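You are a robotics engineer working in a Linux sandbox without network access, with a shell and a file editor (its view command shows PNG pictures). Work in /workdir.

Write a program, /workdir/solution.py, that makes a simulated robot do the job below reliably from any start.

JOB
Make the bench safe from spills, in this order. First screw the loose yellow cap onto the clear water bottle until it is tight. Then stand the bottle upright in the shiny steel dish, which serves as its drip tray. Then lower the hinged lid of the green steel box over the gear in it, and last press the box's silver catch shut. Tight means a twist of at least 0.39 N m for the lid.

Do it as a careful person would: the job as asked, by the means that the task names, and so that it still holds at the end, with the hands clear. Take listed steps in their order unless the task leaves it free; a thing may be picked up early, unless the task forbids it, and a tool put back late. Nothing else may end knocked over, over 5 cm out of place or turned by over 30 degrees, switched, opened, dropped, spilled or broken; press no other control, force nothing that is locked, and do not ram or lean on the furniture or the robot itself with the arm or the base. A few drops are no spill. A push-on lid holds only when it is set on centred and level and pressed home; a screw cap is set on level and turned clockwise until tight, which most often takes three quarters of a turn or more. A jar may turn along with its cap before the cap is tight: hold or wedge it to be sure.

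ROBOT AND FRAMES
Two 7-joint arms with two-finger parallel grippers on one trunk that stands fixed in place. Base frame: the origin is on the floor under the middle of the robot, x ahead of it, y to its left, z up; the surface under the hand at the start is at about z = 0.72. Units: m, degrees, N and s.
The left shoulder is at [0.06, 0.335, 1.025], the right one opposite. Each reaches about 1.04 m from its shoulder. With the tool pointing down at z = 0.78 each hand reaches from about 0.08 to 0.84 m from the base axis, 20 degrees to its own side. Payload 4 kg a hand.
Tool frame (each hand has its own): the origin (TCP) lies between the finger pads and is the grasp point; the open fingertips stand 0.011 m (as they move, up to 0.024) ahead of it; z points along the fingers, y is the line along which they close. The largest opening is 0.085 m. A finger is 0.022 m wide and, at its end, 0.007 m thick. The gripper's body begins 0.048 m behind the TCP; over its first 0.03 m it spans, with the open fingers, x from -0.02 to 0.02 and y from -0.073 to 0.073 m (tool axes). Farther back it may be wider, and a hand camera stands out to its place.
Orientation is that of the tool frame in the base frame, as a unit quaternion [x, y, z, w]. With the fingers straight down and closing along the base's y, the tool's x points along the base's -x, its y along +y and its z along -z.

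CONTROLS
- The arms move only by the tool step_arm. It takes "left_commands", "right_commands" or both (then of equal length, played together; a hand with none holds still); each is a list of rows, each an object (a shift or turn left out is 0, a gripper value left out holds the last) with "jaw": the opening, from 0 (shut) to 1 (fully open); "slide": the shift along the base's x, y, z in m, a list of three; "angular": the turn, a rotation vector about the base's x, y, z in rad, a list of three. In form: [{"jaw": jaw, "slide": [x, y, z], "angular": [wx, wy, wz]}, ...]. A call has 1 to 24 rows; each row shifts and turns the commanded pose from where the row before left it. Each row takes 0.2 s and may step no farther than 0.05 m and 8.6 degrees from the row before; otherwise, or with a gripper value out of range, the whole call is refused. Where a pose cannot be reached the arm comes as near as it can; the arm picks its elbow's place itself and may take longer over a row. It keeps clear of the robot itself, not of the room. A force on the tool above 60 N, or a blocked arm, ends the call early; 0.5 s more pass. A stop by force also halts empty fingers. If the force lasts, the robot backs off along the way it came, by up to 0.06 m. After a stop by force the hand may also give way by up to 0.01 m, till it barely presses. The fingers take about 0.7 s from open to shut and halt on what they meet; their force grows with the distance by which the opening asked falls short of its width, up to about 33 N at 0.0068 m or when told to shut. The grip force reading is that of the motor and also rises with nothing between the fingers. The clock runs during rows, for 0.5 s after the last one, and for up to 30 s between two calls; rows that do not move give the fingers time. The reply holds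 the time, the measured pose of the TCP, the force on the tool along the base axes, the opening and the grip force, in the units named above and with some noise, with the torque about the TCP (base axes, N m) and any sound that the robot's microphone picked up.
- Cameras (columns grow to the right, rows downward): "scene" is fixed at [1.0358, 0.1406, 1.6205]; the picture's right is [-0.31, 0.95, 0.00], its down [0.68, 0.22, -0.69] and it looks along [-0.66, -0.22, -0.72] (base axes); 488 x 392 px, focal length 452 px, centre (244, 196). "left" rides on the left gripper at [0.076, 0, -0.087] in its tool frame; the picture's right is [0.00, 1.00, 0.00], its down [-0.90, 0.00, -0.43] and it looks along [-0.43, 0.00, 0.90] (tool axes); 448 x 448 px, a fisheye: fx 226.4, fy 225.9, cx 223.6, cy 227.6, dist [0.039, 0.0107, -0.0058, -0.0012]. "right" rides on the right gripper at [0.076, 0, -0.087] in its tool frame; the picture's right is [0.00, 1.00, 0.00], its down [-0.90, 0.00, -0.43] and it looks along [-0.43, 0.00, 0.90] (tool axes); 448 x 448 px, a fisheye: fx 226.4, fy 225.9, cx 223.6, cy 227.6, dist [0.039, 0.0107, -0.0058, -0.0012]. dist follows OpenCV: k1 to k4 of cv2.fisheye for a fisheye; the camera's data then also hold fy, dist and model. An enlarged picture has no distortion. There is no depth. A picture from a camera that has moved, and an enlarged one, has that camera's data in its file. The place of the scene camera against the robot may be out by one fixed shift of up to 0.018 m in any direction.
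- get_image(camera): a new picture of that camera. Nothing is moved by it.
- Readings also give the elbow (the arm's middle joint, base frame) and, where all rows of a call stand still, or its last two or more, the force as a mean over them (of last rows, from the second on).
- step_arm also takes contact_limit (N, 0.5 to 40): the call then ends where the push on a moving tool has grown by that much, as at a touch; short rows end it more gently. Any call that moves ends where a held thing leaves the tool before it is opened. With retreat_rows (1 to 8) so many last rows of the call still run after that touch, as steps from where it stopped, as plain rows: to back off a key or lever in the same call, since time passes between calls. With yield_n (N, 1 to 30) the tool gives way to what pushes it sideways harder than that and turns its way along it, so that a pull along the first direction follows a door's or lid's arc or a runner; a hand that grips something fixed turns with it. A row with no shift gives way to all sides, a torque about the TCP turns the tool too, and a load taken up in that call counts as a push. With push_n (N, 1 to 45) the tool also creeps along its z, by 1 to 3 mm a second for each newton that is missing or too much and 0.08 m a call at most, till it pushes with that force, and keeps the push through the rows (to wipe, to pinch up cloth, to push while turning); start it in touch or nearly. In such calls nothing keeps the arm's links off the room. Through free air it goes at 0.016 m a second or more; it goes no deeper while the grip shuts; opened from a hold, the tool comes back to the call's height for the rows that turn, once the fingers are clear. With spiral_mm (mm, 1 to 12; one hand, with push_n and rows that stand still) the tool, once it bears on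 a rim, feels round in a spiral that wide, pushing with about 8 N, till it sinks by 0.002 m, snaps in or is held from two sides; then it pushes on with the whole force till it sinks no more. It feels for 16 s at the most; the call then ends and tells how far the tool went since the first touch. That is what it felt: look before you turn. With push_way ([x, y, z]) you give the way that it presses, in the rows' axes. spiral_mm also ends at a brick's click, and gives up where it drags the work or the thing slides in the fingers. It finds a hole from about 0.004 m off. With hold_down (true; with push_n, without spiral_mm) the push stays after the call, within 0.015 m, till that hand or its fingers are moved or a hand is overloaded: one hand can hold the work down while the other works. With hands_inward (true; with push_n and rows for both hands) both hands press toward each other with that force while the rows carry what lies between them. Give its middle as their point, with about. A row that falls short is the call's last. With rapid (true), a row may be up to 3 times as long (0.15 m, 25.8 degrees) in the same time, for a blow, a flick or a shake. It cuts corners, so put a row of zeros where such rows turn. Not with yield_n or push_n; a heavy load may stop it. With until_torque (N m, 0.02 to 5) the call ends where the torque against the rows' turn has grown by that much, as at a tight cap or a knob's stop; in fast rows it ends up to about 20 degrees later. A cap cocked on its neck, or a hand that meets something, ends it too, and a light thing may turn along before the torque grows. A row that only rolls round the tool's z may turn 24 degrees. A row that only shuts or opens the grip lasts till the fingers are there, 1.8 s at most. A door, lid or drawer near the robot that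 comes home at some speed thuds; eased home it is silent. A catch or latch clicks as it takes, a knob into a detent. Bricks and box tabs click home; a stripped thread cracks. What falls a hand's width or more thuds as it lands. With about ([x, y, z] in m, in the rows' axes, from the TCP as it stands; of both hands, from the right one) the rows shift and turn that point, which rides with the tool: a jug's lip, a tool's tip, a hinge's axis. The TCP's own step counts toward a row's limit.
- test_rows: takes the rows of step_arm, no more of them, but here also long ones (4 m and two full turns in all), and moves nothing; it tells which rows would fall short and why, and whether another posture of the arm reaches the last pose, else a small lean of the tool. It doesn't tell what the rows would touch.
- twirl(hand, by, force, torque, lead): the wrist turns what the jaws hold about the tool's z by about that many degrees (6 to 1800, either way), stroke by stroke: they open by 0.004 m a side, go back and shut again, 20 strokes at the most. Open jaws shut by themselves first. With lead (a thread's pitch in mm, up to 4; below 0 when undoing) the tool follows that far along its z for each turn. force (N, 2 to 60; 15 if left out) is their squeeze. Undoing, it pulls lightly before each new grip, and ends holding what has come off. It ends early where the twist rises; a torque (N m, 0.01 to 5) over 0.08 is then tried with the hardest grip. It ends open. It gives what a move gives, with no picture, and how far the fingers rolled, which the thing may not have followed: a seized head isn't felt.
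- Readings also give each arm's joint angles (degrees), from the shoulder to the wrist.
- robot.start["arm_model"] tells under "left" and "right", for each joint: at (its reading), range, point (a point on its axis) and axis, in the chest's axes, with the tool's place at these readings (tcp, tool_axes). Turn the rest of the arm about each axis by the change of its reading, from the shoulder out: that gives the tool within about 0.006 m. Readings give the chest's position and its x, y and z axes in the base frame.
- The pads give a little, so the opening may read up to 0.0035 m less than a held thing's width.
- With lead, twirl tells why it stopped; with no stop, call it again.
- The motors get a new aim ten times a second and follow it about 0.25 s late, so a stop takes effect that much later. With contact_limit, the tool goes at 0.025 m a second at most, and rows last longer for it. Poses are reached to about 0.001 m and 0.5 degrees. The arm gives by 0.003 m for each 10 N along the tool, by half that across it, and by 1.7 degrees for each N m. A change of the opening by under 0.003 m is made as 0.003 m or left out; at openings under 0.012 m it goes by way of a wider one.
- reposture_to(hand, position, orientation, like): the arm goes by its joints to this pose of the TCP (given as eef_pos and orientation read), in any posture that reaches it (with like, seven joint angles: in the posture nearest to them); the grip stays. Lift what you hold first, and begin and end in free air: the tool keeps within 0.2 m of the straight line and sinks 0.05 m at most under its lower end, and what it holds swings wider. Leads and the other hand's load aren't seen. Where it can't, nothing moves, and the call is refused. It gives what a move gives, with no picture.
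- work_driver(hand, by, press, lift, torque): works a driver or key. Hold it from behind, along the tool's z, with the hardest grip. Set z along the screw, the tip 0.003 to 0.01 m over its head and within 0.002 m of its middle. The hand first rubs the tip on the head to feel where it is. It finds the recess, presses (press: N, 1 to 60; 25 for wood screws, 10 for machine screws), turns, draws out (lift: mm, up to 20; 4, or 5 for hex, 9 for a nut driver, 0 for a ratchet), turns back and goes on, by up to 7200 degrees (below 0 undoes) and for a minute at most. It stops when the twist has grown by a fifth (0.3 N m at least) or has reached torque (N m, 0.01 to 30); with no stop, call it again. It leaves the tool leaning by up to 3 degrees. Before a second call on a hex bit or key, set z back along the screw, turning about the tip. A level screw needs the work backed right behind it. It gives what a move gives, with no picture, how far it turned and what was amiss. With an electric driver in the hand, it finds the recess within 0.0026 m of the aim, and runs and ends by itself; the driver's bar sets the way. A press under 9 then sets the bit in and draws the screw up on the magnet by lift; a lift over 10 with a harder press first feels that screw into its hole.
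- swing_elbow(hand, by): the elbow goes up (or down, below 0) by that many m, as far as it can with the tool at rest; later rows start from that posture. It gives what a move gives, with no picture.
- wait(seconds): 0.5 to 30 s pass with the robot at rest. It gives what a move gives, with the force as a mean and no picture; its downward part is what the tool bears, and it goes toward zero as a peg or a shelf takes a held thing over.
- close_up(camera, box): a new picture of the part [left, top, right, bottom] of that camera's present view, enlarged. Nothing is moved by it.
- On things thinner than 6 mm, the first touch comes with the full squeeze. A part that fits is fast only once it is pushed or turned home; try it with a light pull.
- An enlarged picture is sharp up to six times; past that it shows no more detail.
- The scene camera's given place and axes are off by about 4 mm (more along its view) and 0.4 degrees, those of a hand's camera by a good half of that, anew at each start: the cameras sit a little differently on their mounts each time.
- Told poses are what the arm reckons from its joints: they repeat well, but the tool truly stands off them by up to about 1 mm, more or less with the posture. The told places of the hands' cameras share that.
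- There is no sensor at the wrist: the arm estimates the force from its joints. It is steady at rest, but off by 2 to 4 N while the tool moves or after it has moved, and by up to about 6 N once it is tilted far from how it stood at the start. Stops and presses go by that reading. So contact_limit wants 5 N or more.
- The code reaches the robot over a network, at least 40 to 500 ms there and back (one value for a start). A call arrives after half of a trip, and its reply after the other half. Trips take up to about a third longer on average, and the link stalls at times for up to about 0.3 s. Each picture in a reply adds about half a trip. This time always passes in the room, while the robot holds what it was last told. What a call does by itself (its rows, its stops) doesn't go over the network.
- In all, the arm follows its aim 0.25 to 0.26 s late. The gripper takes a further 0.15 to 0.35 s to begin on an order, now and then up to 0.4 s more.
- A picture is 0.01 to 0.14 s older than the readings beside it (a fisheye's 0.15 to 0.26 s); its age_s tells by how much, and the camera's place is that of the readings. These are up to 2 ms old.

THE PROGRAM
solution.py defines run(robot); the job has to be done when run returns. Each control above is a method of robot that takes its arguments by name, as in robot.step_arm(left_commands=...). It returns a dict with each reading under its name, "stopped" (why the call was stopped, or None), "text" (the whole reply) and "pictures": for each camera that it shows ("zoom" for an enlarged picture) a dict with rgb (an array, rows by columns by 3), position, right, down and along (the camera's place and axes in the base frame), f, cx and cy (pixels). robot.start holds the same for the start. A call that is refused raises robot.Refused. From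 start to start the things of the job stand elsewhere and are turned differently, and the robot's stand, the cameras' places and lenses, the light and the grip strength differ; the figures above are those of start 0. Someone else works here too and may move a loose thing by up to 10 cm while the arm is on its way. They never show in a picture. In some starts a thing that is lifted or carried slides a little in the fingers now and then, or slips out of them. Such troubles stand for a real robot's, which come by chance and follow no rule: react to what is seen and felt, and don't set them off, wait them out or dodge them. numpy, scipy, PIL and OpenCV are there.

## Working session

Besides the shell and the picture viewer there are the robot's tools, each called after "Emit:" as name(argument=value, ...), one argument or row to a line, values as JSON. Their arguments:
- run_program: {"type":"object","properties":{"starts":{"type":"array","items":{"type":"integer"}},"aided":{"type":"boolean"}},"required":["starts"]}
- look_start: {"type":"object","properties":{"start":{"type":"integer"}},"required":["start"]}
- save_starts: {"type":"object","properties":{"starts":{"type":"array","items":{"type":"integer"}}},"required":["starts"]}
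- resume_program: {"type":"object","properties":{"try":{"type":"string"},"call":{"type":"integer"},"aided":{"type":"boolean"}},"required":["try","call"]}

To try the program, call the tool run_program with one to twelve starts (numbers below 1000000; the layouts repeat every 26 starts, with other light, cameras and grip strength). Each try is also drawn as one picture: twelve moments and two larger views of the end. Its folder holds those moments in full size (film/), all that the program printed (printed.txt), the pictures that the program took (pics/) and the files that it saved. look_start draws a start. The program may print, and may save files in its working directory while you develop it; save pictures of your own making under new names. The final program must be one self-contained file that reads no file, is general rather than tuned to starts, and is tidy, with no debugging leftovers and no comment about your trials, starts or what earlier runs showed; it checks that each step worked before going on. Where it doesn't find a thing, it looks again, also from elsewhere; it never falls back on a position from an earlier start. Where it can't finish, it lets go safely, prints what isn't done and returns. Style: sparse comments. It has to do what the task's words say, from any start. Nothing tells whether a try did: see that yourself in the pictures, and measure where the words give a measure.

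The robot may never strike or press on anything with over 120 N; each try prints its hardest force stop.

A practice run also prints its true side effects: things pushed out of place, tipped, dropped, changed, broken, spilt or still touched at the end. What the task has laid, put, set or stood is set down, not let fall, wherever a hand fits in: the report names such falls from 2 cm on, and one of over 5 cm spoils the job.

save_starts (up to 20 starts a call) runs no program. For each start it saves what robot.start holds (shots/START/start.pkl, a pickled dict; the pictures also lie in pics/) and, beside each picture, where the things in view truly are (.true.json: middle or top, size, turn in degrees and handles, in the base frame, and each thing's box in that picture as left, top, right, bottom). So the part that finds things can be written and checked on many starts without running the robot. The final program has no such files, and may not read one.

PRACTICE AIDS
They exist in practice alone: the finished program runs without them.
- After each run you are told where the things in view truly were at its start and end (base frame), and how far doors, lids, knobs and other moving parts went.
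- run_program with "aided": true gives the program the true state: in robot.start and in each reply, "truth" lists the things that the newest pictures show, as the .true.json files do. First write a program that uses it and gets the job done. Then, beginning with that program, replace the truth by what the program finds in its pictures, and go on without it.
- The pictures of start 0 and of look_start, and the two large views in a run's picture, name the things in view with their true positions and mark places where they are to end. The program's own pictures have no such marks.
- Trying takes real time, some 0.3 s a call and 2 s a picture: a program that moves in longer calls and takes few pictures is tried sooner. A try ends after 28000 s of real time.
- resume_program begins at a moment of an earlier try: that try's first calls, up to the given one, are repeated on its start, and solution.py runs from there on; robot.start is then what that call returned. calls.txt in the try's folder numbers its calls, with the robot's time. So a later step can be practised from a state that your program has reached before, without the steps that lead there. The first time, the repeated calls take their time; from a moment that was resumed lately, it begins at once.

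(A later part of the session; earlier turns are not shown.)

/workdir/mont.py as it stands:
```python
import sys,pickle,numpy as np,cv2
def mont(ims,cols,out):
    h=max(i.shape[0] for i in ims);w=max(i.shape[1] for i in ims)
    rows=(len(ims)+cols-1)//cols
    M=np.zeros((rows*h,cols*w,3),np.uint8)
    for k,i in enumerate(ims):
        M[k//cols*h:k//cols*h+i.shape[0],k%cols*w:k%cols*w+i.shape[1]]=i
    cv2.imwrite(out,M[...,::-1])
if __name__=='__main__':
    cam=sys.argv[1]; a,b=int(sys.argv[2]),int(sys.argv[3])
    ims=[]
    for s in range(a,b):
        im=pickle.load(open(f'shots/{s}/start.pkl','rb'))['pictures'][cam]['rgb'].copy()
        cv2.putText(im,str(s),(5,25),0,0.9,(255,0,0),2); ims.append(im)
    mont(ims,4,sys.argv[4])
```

View /workdir/pics/m1.png

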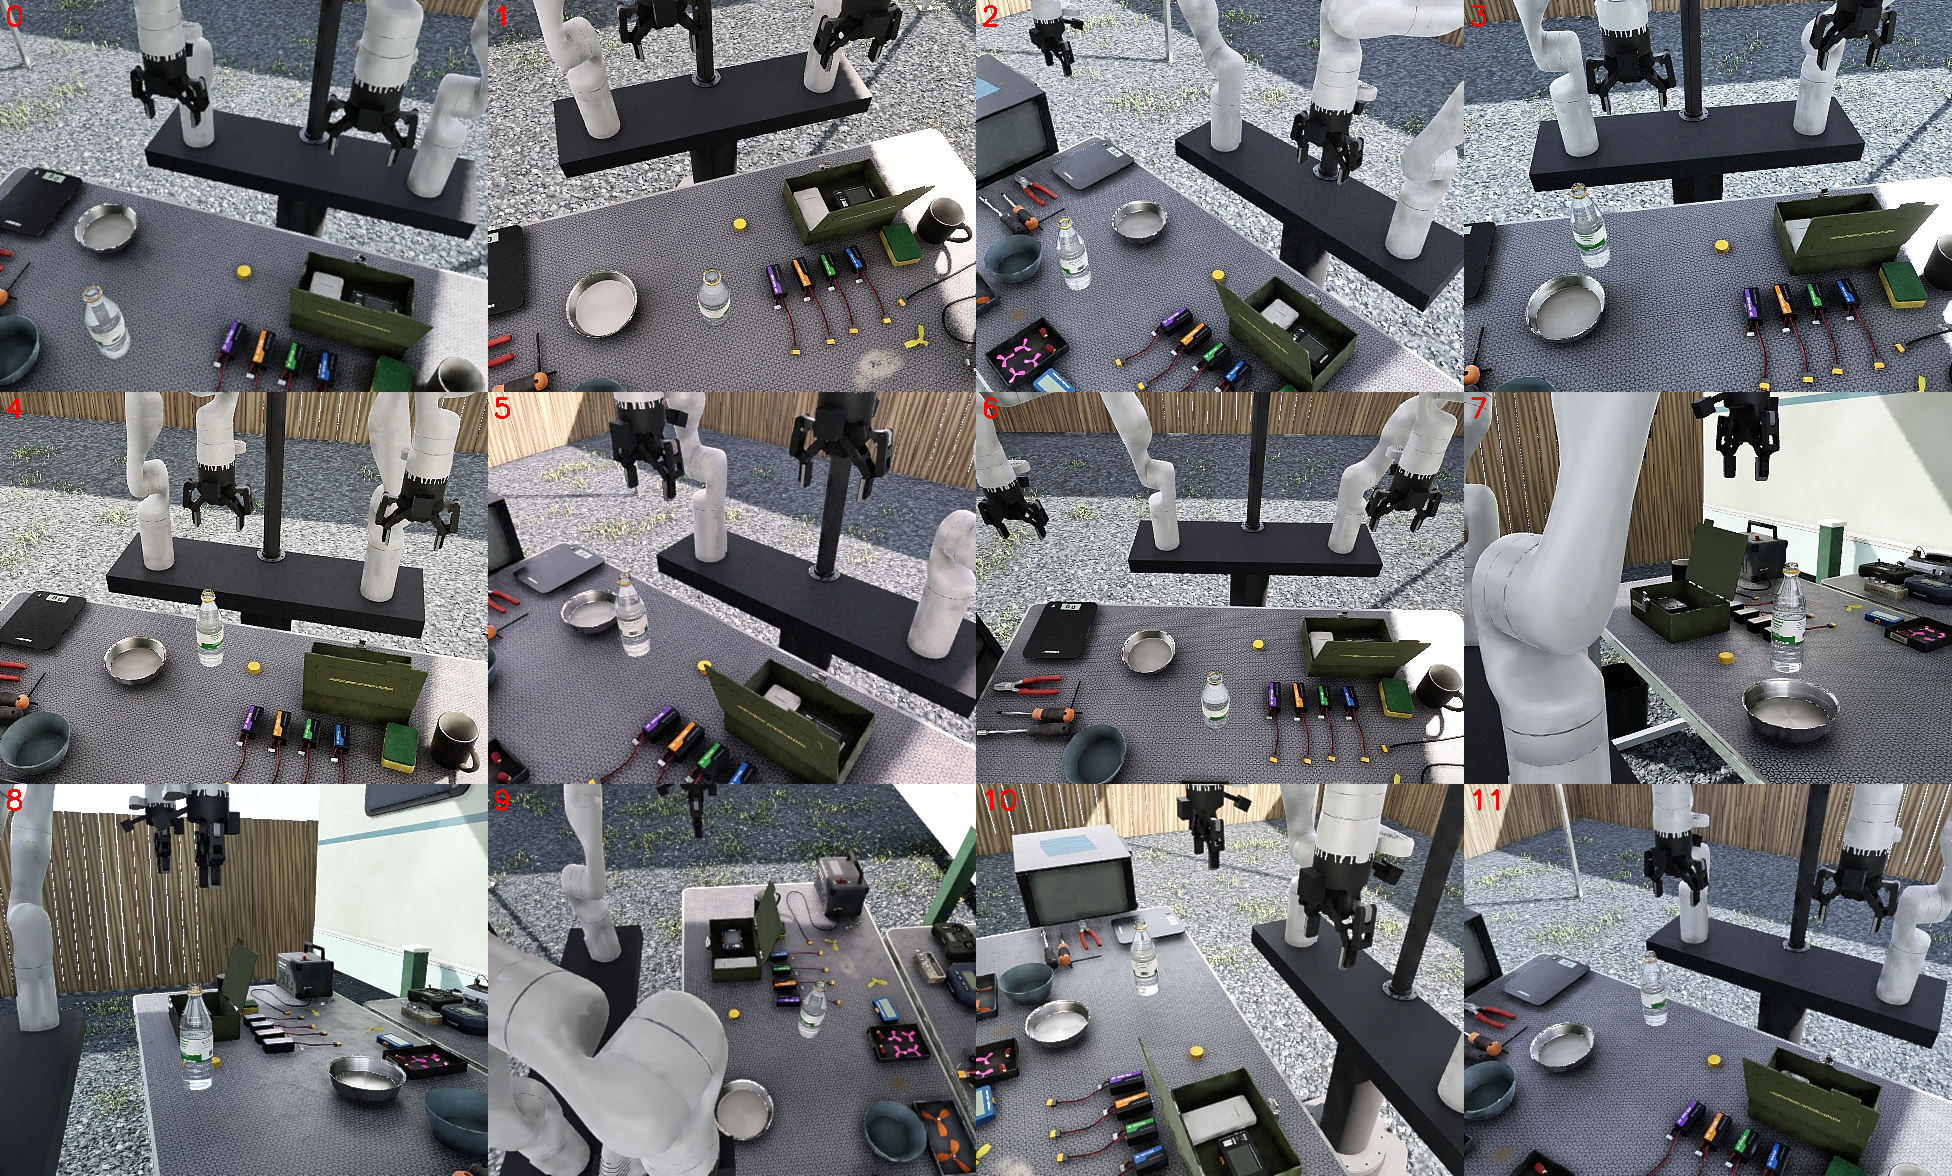

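```bash
cd /workdir; python3 mont.py right 0 12 pics/m3.png; python3 mont.py left 0 8 pics/m4.png
```

```text
(no output)
```

View /workdir/pics/m3.png

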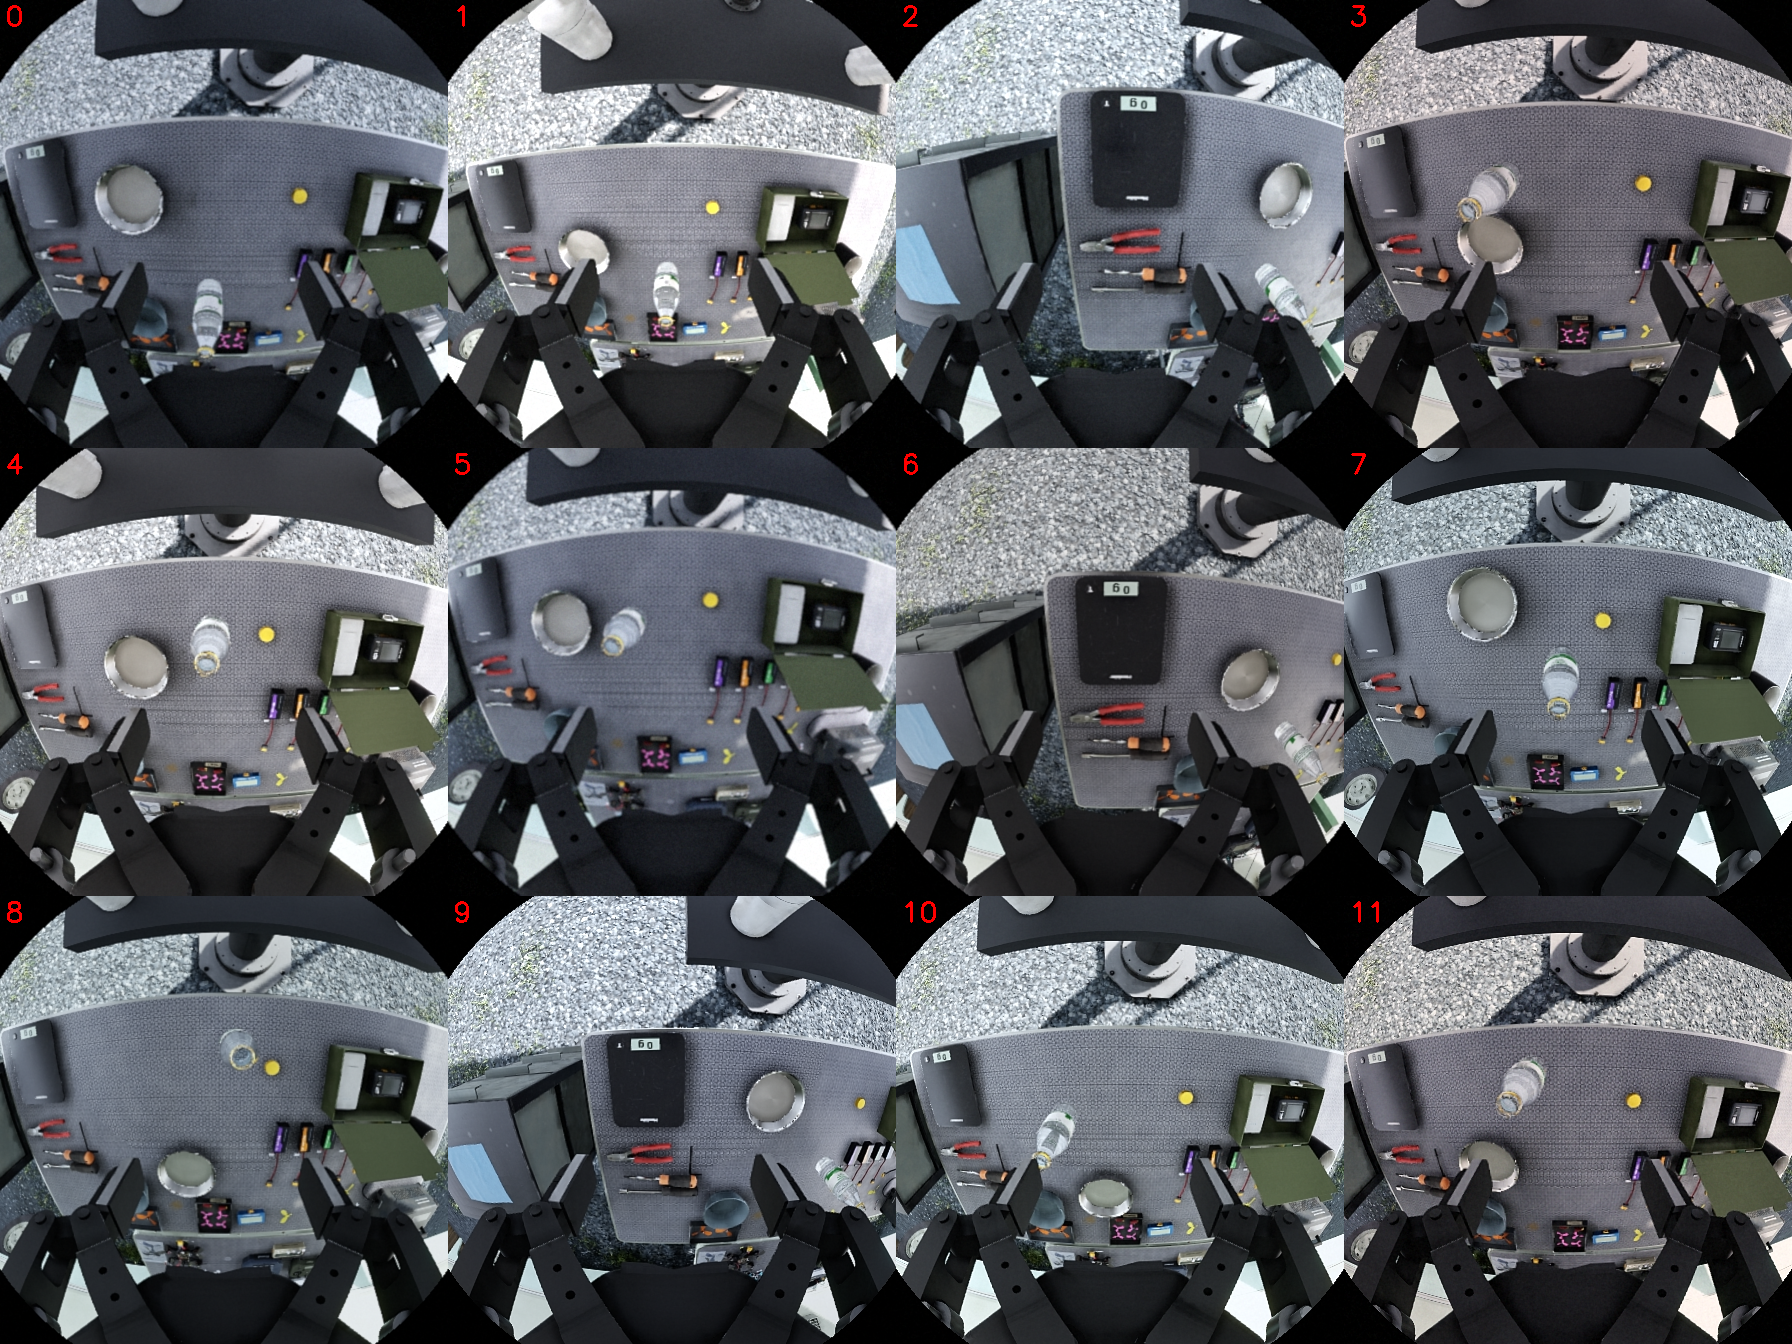

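```bash
cd /workdir; mkdir -p dev; cat > dev/base.py <<'E'
import numpy as np, cv2, pickle, json
from scipy.spatial.transform import Rotation as Rot
DOWN=Rot.from_quat([0,1,0,0])
def frame(z,x):
    z=np.array(z,float);z/=np.linalg.norm(z);x=np.array(x,float);x-=z*(x@z);x/=np.linalg.norm(x)
    return Rot.from_matrix(np.c_[x,np.cross(z,x),z])
class B:
    def __init__(s,robot): s.r=robot; s.last=robot.start; s.n=0
    def pose(s,h): return np.array(s.last[h+'_eef_pos']),Rot.from_quat(s.last[h+'_orientation'])
    def call(s,name,**k):
        o=getattr(s.r,name)(**k)
        if 'left_eef_pos' in o: s.last=o
        return o
    def rows(s,h,p,R=None,step=0.04,ang=8,jaw=None):
        p0,R0=s.pose(h); R=R0 if R is None else R
        d=np.array(p)-p0; w=(R*R0.inv()).as_rotvec()
        n=int(max(1,np.ceil(np.linalg.norm(d)/step),np.ceil(np.degrees(np.linalg.norm(w))/ang)))
        r={'slide':(d/n).tolist(),'angular':(w/n).tolist()}
        if jaw is not None: r['jaw']=jaw
        return [r]*n
    def move(s,h,p,R=None,step=0.04,ang=8,jaw=None,**k):
        rows=s.rows(h,p,R,step,ang,jaw)
        for i in range(0,len(rows),24):
            o=s.call('step_arm',**{h+'_commands':rows[i:i+24]},**k)
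            if o['stopped']: print('STOP',o['stopped']); break
        q,Q=s.pose(h)
        print('move',h,np.round(p,4),'err',np.round((q-p)*1000,1),None if R is None else round(np.degrees((Q*R.inv()).magnitude()),1),'F',o[h+'_ft_force'],'j',o[h+'_joint angles'],'t',o['t'])
        return o
    def jaw(s,h,w,n=1):
        o=s.call('step_arm',**{h+'_commands':[{'jaw':float(w)}]*n}); print('jaw',h,o[h+'_width'],o[h+'_finger_force'],o['stopped']); return o
    def pic(s,c): return s.call('get_image',camera=c)['pictures'][c]
    def zoom(s,c,box): return s.call('close_up',camera=c,box=[int(b) for b in box])['pictures']['zoom']
def project(c,P):
    P=np.asarray(P,float)-c['position']
    x,y,z=P@c['right'],P@c['down'],P@c['along']
    if c.get('model')=='fisheye':
        r=np.hypot(x,y)+1e-12; t=np.arctan2(r,z); k=c['dist']
        d=t*(1+k[0]*t**2+k[1]*t**4+k[2]*t**6+k[3]*t**8)/r
        return np.stack([c['cx']+c['f']*x*d,c['cy']+c['fy']*y*d],-1)
    return np.stack([c['cx']+c['f']*x/z,c['cy']+c.get('fy',c['f'])*y/z],-1)
def zoom_at(b,cam,pic,P,half):
    u,v=project(pic,P); return b.zoom(cam,[u-half,v-half,u+half,v+half])
def truth(o): return {t['name']:t for t in o['truth']} if isinstance(o['truth'],list) else o['truth']
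E
cat > dev/e1.py <<'E'
def run(robot):
    b=B(robot)
    print(robot.start['truth'])
    catch=np.array([0.403,0.2,0.794])
    o=b.move('left',[0.42,0.2,0.90],DOWN)
    print(o['text']); print(list(o.keys()), list(o['pictures'].keys()))
    p=b.pic('left'); z=zoom_at(b,'left',p,catch,40); print({k:v for k,v in z.items() if k!='rgb'})
    R=Rot.from_euler('y',-40,degrees=True)*DOWN
    b.move('left',[0.36,0.2,0.86],R)
    p=b.pic('left'); zoom_at(b,'left',p,catch,40)
    zoom_at(b,'left',p,[0.615,0.2,0.956],60)
    R=Rot.from_euler('z',-40,degrees=True)*Rot.from_euler('y',-30,degrees=True)*DOWN
    b.move('left',[0.37,0.25,0.86],R)
    p=b.pic('left'); zoom_at(b,'left',p,catch,40)
    b.move('left',[0.40,0.25,1.05],DOWN)
    b.move('right',[0.47,-0.05,0.80],DOWN)
    p=b.pic('right'); zoom_at(b,'right',p,[0.47,-0.05,0.726],40)
    b.move('right',[0.47,-0.05,1.0],DOWN)
    b.move('right',[0.70,-0.247,0.98],DOWN)
    p=b.pic('right'); zoom_at(b,'right',p,[0.72,-0.247,0.92],50)
    R=Rot.from_euler('y',-50,degrees=True)*DOWN
    b.move('right',[0.64,-0.247,0.93],R)
    p=b.pic('right'); zoom_at(b,'right',p,[0.72,-0.247,0.92],50);zoom_at(b,'right',p,[0.72,-0.247,0.83],130)
    b.move('right',[0.5,-0.4,0.93],DOWN)
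    p=b.pic('right')
E
cat dev/base.py dev/e1.py > solution.py
```

```text
(no output)
```

Emit:
run_program(
  starts=[0],
  aided=true,
)

```text
start 0: the program crashed; ended at 7 s after 7 calls; force stops 0; side effects: none; picture: runs/003_start0/film.png
truly, at the start (base frame, m): water bottle middle [0.72, -0.247, 0.826], turned 32.0 degrees; steel parts dish middle [0.468, -0.406, 0.741], turned -169.0 degrees; battery box lid middle [0.596, 0.201, 0.87], turned to 105.0 degrees (shut 0.0, open 105.0); battery box catch middle [0.403, 0.196, 0.799], turned to 90.0 degrees (shut 0.0, open 90.0); green steel battery box middle [0.484, 0.2, 0.757], turned -90.0 degrees; power bank middle [0.492, 0.14, 0.731], turned -90.0 degrees; black dual charger middle [0.488, 0.25, 0.739], turned -90.0 degrees; lid middle [0.47, -0.05, 0.726], turned -90.0 degrees; green flight battery middle [0.651, 0.112, 0.733], turned -2.0 degrees; blue flight battery middle [0.651, 0.178, 0.733], turned 3.0 degrees; orange flight battery middle [0.651, 0.048, 0.733], turned 1.0 degrees
truly, at the end (base frame, m): water bottle middle [0.72, -0.247, 0.826], turned 32.0 degrees; steel parts dish middle [0.468, -0.406, 0.741], turned -169.0 degrees; battery box lid middle [0.596, 0.201, 0.87], turned to 105.0 degrees (shut 0.0, open 105.0); battery box catch middle [0.403, 0.196, 0.799], turned to 90.0 degrees (shut 0.0, open 90.0); dual charger store key middle [0.473, 0.212, 0.756], slid to -0.0 (shut 0.0, open 0.002); dual charger start key middle [0.483, 0.212, 0.756], slid to -0.0 (shut 0.0, open 0.002); green steel battery box middle [0.484, 0.2, 0.757], turned -90.0 degrees; dual charger current roller middle [0.502, 0.212, 0.754], turned to -0.0 degrees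 (shut 0.0, open 360.0); black dual charger middle [0.488, 0.25, 0.739], turned -90.0 degrees; power bank middle [0.492, 0.14, 0.731], turned -90.0 degrees; blue flight battery middle [0.651, 0.178, 0.733], turned 3.0 degrees; lid middle [0.47, -0.05, 0.726], turned -90.0 degrees; sponge middle [0.635, 0.3, 0.736]; green flight battery middle [0.651, 0.112, 0.733], turned -2.0 degrees; orange flight battery middle [0.651, 0.048, 0.733], turned 1.0 degrees; mug middle [0.635, 0.41, 0.767], turned 30.0 degrees
truly, parts that move: battery box lid turns from 0 (shut) to 105 (open) degrees: 105 at the start, 105 to 105 on the way, 105 at the end; battery box catch turns from 0 (shut) to 90 (open) degrees: 90 at the start, 90 to 90 on the way, 90 at the end; dual charger current roller turns from 0 (shut) to 360 (open) degrees: -0 at the start, -0 to -0 on the way, -0 at the end; dual charger right socket slides from 0 (shut) to 0 (open) mm: -0 at the start, -0 to -0 on the way, -0 at the end; dual charger left socket slides from 0 (shut) to 0 (open) mm: -0 at the start, -0 to -0 on the way, -0 at the end; dual charger store key slides from 0 (shut) to 2 (open) mm: -0 at the start, -0 to -0 on the way, -0 at the end; dual charger start key slides from 0 (shut) to 2 (open) mm: -0 at the start, -0 to -0 on the way, -0 at the end
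-0.01, 0.04]
left_width: 0.0851
left_finger_force: 0.2
left_joint angles: [-3.6, 24.2, -31.3, 110.1, 16.1, 50.1, 144.1]
left_elbow: [0.228, 0.347, 1.4099]
right_eef_pos: [0.4075, -0.2131, 1.0885]
right_orientation: [0.001, 1.0, 0.0, 0.0]
right_ft_force: [-0.1, 0.1, 0.0]
right_ft_torque: [-0.01, -0.01, 0.0]
right_width: 0.0851
right_finger_force: 0.1
right_joint angles: [-33.5, 19.0, -70.7, 89.0, 18.0, 84.7, 142.1]
right_elbow: [0.1641, -0.41, 1.4248]
left joints allow a turn about the tool's z of: [90.0, -360.0]
chest position: [-0.0002, -0.0001, 1.0247]
chest axes: [[1.0, 0.0, 0.0], [0.0, 1.0, 0.0], [0.0, 0.0, 1.0]]
['stopped', 'text', 't', 'left_eef_pos', 'left_orientation', 'left_ft_force', 'left_ft_torque', 'left_width', 'left_finger_force', 'left_joint angles', 'left_elbow', 'right_eef_pos', 'right_orientation', 'right_ft_force', 'right_ft_torque', 'right_width', 'right_finger_force', 'right_joint angles', 'right_elbow', "left joints allow a turn about the tool's z of", 'chest position', 'chest axes', 'truth', 'pictures'] []
{'position': array([0.3438, 0.2003, 0.9863]), 'right': array([9.e-04, 1.e+00, 4.e-04]), 'down': array([ 0.9025, -0.001 ,  0.4305]), 'along': array([ 0.4305, -0.    , -0.9025]), 'f': 1217.0, 'cx': 227.1, 'cy': 412.8, 'age_s': 0.183}
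move left [0.36 0.2  0.86] err [16.3  0.6 10.9] 11.4 F [0.6, 1.8, 0.2] j [34.2, 13.3, -3.7, 144.9, 94.5, 17.9, 51.6] t 5.7
Traceback (most recent call last):
  File "solution.py", line 54, in run
    zoom_at(b,'left',p,[0.615,0.2,0.956],60)
    ~~~~~~~^^^^^^^^^^^^^^^^^^^^^^^^^^^^^^^^^
  File "solution.py", line 42, in zoom_at
    u,v=project(pic,P); return b.zoom(cam,[u-half,v-half,u+half,v+half])
                               ~~~~~~^^^^^^^^^^^^^^^^^^^^^^^^^^^^^^^^^^^
  File "solution.py", line 32, in zoom
    def zoom(s,c,box): return s.call('close_up',camera=c,box=[int(b) for b in box])['pictures']['zoom']
                              ~~~~~~^^^^^^^^^^^^^^^^^^^^^^^^^^^^^^^^^^^^^^^^^^^^^^^
  File "solution.py", line 11, in call
    o=getattr(s.r,name)(**k)
Refused: 463 is not a number from 0 to 448
```

```bash
cd /workdir; ls -R runs/003_start0; cat runs/003_start0/calls.txt; head -c 3000 runs/003_start0/printed.txt; cat > show.py <<'E'
import sys,glob,cv2,numpy as np
from mont import mont
out=sys.argv[1]; cols=int(sys.argv[2]); ims=[]
for f in sys.argv[3:]:
    im=cv2.imread(f)[...,::-1].copy(); cv2.putText(im,f.split('/')[-1][:-4],(5,15),0,0.5,(255,0,0),1); ims.append(im)
mont(ims,cols,out)
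E
python3 show.py pics/a.png 4 $(ls runs/003_start0/pics/*.png | grep -v 000_)
```

```text
runs/003_start0:
calls.txt
film
film.png
pics
printed.txt
solution.py

runs/003_start0/film:
00_0s.png
01_0s.png
02_0s.png
03_6s.png
04_6s.png
05_6s.png
06_6s.png
07_6s.png
08_6s.png
09_7s.png
10_7s.png
11_7s.png

runs/003_start0/pics:
000_left.json
000_left.png
000_right.json
000_right.png
000_scene.json
000_scene.png
002_left.json
002_left.png
003_zoom.json
003_zoom.png
006_left.json
006_left.png
007_zoom.json
007_zoom.png
1 1.9 s step_arm
2 2.1 s get_image
3 2.5 s close_up
4 5.7 s step_arm
5 5.9 s get_image
6 6.3 s close_up
[{'name': 'water bottle', 'centre': [0.72, -0.247, 0.826], 'size': [0.064, 0.064, 0.213], 'yaw': 32.0, 'tilt': 0, 'foot_top_z': [0.72, 0.933]}, {'name': 'steel parts dish', 'centre': [0.468, -0.406, 0.741], 'size': [0.15, 0.146, 0.042], 'yaw': -169.0, 'tilt': 0, 'foot_top_z': [0.72, 0.762]}, {'name': 'battery box lid', 'centre': [0.596, 0.201, 0.87], 'handles': [[0.619, 0.262, 0.956]], 'moves': 'turns', 'axis': [0.0, 1.0, 0.0], 'pivot': [0.572, 0.2, 0.79], 'now': 105.0, 'shut_open': [0.0, 105.0]}, {'name': 'battery box catch', 'centre': [0.403, 0.196, 0.799], 'handles': [[0.403, 0.2, 0.805]], 'moves': 'turns', 'axis': [0.0, 0.0, -1.0], 'pivot': [0.403, 0.2, 0.794], 'now': 90.0, 'shut_open': [0.0, 90.0]}, {'name': 'green steel battery box', 'centre': [0.484, 0.2, 0.757], 'size': [0.236, 0.172, 0.074], 'yaw': -90.0, 'tilt': 0, 'foot_top_z': [0.72, 0.793]}, {'name': 'power bank', 'centre': [0.492, 0.14, 0.731], 'size': [0.068, 0.14, 0.016], 'yaw': -90.0, 'tilt': 0, 'foot_top_z': [0.723, 0.739]}, {'name': 'black dual charger', 'centre': [0.488, 0.25, 0.739], 'size': [0.106, 0.062, 0.033], 'yaw': -90.0, 'tilt': 0, 'foot_top_z': [0.723, 0.756]}, {'name': 'lid', 'centre':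 [0.47, -0.05, 0.726], 'size': [0.032, 0.032, 0.013], 'yaw': -90.0, 'tilt': 0, 'foot_top_z': [0.72, 0.733]}, {'name': 'green flight battery', 'centre': [0.651, 0.112, 0.733], 'size': [0.082, 0.035, 0.027], 'yaw': -2.0, 'tilt': 0, 'foot_top_z': [0.72, 0.747]}, {'name': 'blue flight battery', 'centre': [0.651, 0.178, 0.733], 'size': [0.082, 0.035, 0.027], 'yaw': 3.0, 'tilt': 0, 'foot_top_z': [0.72, 0.747]}, {'name': 'orange flight battery', 'centre': [0.651, 0.048, 0.733], 'size': [0.096, 0.035, 0.027], 'yaw': 1.0, 'tilt': 0, 'foot_top_z': [0.72, 0.747]}]
move left [0.42 0.2  0.9 ] err [ 0.3 -0.6  0.2] 0.1 F [0.0, 0.8, 0.2] j [-3.6, 24.2, -31.3, 110.1, 16.1, 50.1, 144.1] t 1.9
t: 1.9
left_eef_pos: [0.4203, 0.1994, 0.9002]
left_orientation: [0.0, 1.0, 0.0, -0.001]
left_ft_force: [0.0, 0.8, 0.2]
left_ft_torque: [-0.08, -0.01, 0.04]
left_width: 0.0851
left_finger_force: 0.2
left_joint angles: [-3.6, 24.2, -31.3, 110.1, 16.1, 50.1, 144.1]
left_elbow: [0.228, 0.347, 1.4099]
right_eef_pos: [0.4075, -0.2131, 1.0885]
right_orientation: [0.001, 1.0, 0.0, 0.0]
right_ft_force: [-0.1, 0.1, 0.0]
right_ft_torque: [-0.01, -0.01, 0.0]
right_width: 0.0851
right_finger_force: 0.1
right_joint angles: [-33.5, 19.0, -70.7, 89.0, 18.0, 84.7, 142.1]
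right_elbow: [0.1641, -0.41, 1.4248]
left joints allow a turn about the tool's z of: [90.0, -360.0]
chest position: [-0.0002, -0.0001, 1.0247]
chest axes: [[1.0, 0.0, 0.0], [0.0, 1.0, 0.0], [0.0, 0.0, 1.0]]
['stopped', 'text', 't', 'left_eef_pos', 'left_orientation', 'left_ft_force', 'left_ft_torque', 'left_width', 'left_finger_force', 'left_joint angles', 'left_elbow', 'right_eef_pos', 'right_orientation', 'right_ft_force', 'right_ft_torque', 'right_width', 'right_finger_force', 'right_joint angles', 'right_elbow', "left joints allow a turn about the tool's z of", 
```

View /workdir/pics/a.png

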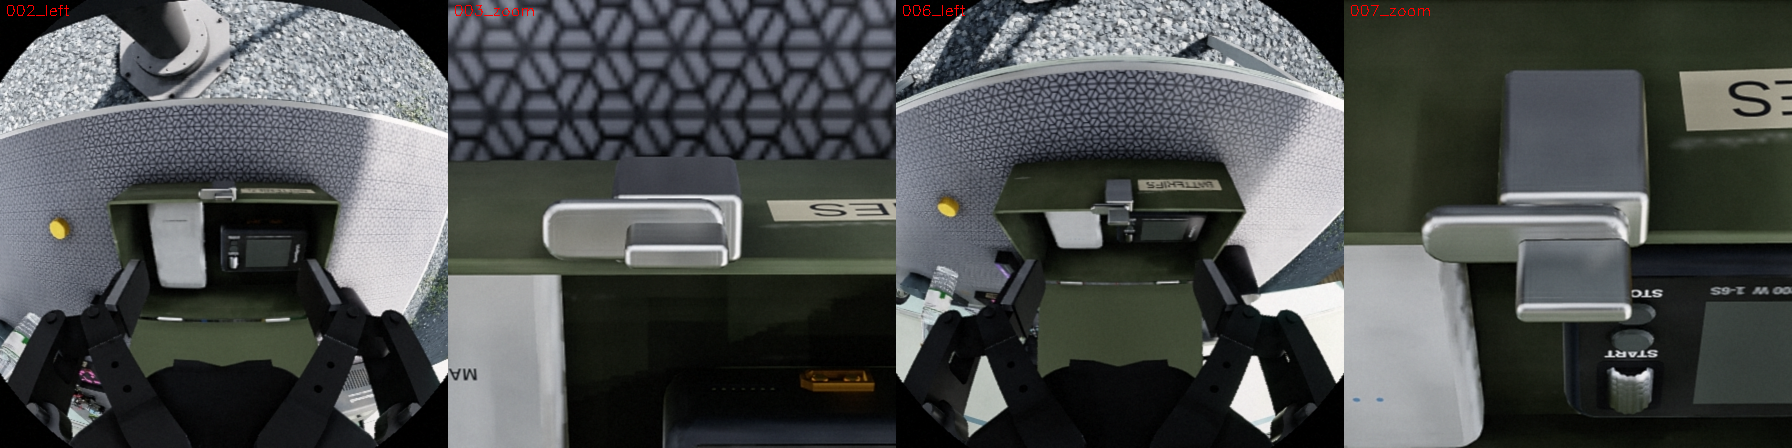

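```bash
cd /workdir; python3 - <<'E'
s=open('dev/base.py').read()
s=s.replace("u,v=project(pic,P); return","u,v=project(pic,P); H,W=pic['rgb'].shape[:2]; u=np.clip(u,half,W-half); v=np.clip(v,half,H-half); return")
open('dev/base.py','w').write(s)
E
cat > dev/e1.py <<'E'
def run(robot):
    b=B(robot)
    catch=np.array([0.403,0.2,0.794])
    R=Rot.from_euler('y',-35,degrees=True)*DOWN
    b.move('left',[0.52,0.2,1.0],R)
    p=b.pic('left'); zoom_at(b,'left',p,[0.615,0.2,0.956],70); zoom_at(b,'left',p,[0.615,0.262,0.956],40)
    R=Rot.from_euler('z',-90,degrees=True)*Rot.from_euler('y',-35,degrees=True)*DOWN
    b.move('left',[0.42,0.30,1.0],DOWN)
    b.move('left',[0.40,0.30,0.87],R)
    p=b.pic('left'); zoom_at(b,'left',p,catch,40)
    b.move('left',[0.40,0.30,1.05],R)
    b.move('left',[0.59,0.36,1.05],R)
    p=b.pic('left'); zoom_at(b,'left',p,[0.615,0.25,0.95],70); zoom_at(b,'left',p,[0.572,0.25,0.79],50)
    b.move('left',[0.40,0.25,1.05],DOWN)
    b.move('right',[0.47,-0.05,0.80],DOWN)
    p=b.pic('right'); zoom_at(b,'right',p,[0.47,-0.05,0.726],40)
    b.move('right',[0.47,-0.05,1.0],DOWN)
    b.move('right',[0.70,-0.247,0.98],DOWN)
    p=b.pic('right'); zoom_at(b,'right',p,[0.72,-0.247,0.92],50)
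    R=Rot.from_euler('y',-50,degrees=True)*DOWN
    b.move('right',[0.64,-0.247,0.93],R)
    p=b.pic('right'); zoom_at(b,'right',p,[0.72,-0.247,0.92],50);zoom_at(b,'right',p,[0.72,-0.247,0.83],130)
    b.move('right',[0.5,-0.4,0.93],DOWN)
    p=b.pic('right')
E
cat dev/base.py dev/e1.py > solution.py
```

```text
(no output)
```

Emit:
run_program(
  starts=[0],
  aided=true,
)

```text
start 0: the program ran to its end; ended at 31 s after 27 calls; force stops 0; side effects: none; picture: runs/004_start0/film.png
truly, at the start (base frame, m): water bottle middle [0.72, -0.247, 0.826], turned 32.0 degrees; steel parts dish middle [0.468, -0.406, 0.741], turned -169.0 degrees; battery box lid middle [0.596, 0.201, 0.87], turned to 105.0 degrees (shut 0.0, open 105.0); battery box catch middle [0.403, 0.196, 0.799], turned to 90.0 degrees (shut 0.0, open 90.0); green steel battery box middle [0.484, 0.2, 0.757], turned -90.0 degrees; power bank middle [0.492, 0.14, 0.731], turned -90.0 degrees; black dual charger middle [0.488, 0.25, 0.739], turned -90.0 degrees; lid middle [0.47, -0.05, 0.726], turned -90.0 degrees; green flight battery middle [0.651, 0.112, 0.733], turned -2.0 degrees; blue flight battery middle [0.651, 0.178, 0.733], turned 3.0 degrees; orange flight battery middle [0.651, 0.048, 0.733], turned 1.0 degrees
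truly, at the end (base frame, m): water bottle middle [0.72, -0.247, 0.826], turned 32.0 degrees; steel parts dish middle [0.468, -0.406, 0.741], turned -169.0 degrees; battery box lid middle [0.596, 0.201, 0.87], turned to 105.0 degrees (shut 0.0, open 105.0); battery box catch middle [0.403, 0.196, 0.799], turned to 90.0 degrees (shut 0.0, open 90.0); hex key middle [0.65, -0.53, 0.722], turned 0.0 degrees; dual charger current roller middle [0.502, 0.212, 0.754], turned to -0.0 degrees (shut 0.0, open 360.0); dual charger right socket middle [0.459, 0.236, 0.737], slid to -0.0 (shut 0.0, open 0.0); dual charger left socket middle [0.459, 0.264, 0.737], slid to -0.0 (shut 0.0, open 0.0); black dual charger middle [0.488, 0.25, 0.739], turned -90.0 degrees; green steel battery box middle [0.484, 0.2, 0.757], turned -90.0 degrees; kitchen scale middle [0.43, -0.65, 0.729], turned -90.0 degrees; power bank middle [0.492, 0.14, 0.731], turned -90.0 degrees; pliers middle [0.617, -0.682, 0.728], turned -85.0 degrees; cross screwdriver middle [0.705, -0.63, 0.735], turned -92.0 degrees; grey wash bowl middle [0.813, -0.435, 0.747], turned -90.0 degrees; kitchen scale tare button middle [0.344, -0.705, 0.739], slid to -0.0 (shut 0.0, open 0.002)
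truly, parts that move: battery box lid turns from 0 (shut) to 105 (open) degrees: 105 at the start, 105 to 105 on the way, 105 at the end; battery box catch turns from 0 (shut) to 90 (open) degrees: 90 at the start, 90 to 90 on the way, 90 at the end; dual charger current roller turns from 0 (shut) to 360 (open) degrees: -0 at the start, -0 to -0 on the way, -0 at the end; dual charger start key slides from 0 (shut) to 2 (open) mm: -0 at the start, -0 to -0 on the way, -0 at the end; dual charger store key slides from 0 (shut) to 2 (open) mm: -0 at the start, -0 to -0 on the way, -0 at the end; dual charger right socket slides from 0 (shut) to 0 (open) mm: -0 at the start, -0 to -0 on the way, -0 at the end; dual charger left socket slides from 0 (shut) to 0 (open) mm: -0 at the start, -0 to -0 on the way, -0 at the end; dual charger power inlet slides from 0 (shut) to 0 (open) mm: -0 at the start, -0 to -0 on the way, -0 at the end
move left [0.52 0.2  1.  ] err [-0.6 -0.1  0.1] 0.2 F [-0.4, 0.2, -0.5] j [-9.4, 11.4, -39.5, 117.5, 49.4, 30.6, 114.0] t 1.8
move left [0.42 0.3  1.  ] err [-0.1 -0.4  0.1] 0.3 F [0.4, 1.3, 0.0] j [-44.0, 21.2, -64.6, 102.6, 20.2, 69.1, 153.6] t 4.9
move left [0.4  0.3  0.87] err [ 2.4 -0.9 22.6] 16.3 F [-0.3, 0.4, -1.7] j [-42.5, 109.0, -146.7, 121.1, 72.7, 117.5, 175.5] t 8.2
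move left [0.4  0.3  1.05] err [   0.7   -2.5 -137.1] 14.6 F [0.9, 0.4, -1.8] j [-42.2, 106.1, -147.6, 119.7, 70.1, 116.9, 175.6] t 10.0
move left [0.59 0.36 1.05] err [-187.9  -62.9 -135. ] 14.7 F [0.1, 0.7, -1.6] j [-42.1, 105.8, -147.6, 119.3, 70.1, 116.8, 175.6] t 10.9
move left [0.4  0.25 1.05] err [-0.1 -0.2  0.6] 0.3 F [-0.5, 0.6, -0.9] j [-38.7, 50.9, -111.1, 97.7, 47.5, 100.9, 109.1] t 15.2
move right [ 0.47 -0.05  0.8 ] err [-0.4  0.   0.2] 0.0 F [1.9, 0.7, -1.0] j [7.9, 51.4, -45.5, 93.7, 43.5, 54.1, 110.5] t 17.9
move right [ 0.47 -0.05  1.  ] err [ 0.6 -0.4  0.7] 0.2 F [3.9, 1.4, -1.2] j [4.4, 37.7, -54.9, 77.5, 30.5, 80.0, 121.4] t 20.5
move right [ 0.7   -0.247  0.98 ] err [-1.1  0.3 -1.1] 0.3 F [1.4, 1.0, -1.7] j [-5.0, 57.9, -49.2, 36.1, 39.8, 96.0, 158.3] t 22.8
move right [ 0.64  -0.247  0.93 ] err [1.  0.9 1. ] 0.2 F [1.8, -2.8, -3.2] j [-23.4, 39.9, -53.9, 120.6, 122.3, 44.6, 61.6] t 26.6
move right [ 0.5  -0.4   0.93] err [ 0.  -0.8  0. ] 0.4 F [1.0, -0.8, -0.8] j [-49.8, 45.0, -71.7, 95.6, 44.8, 72.9, 148.9] t 30.7
```

```bash
cd /workdir; python3 show.py pics/a.png 4 $(ls runs/004_start0/pics/*.png | grep -v 000_)
```

```text
(no output)
```

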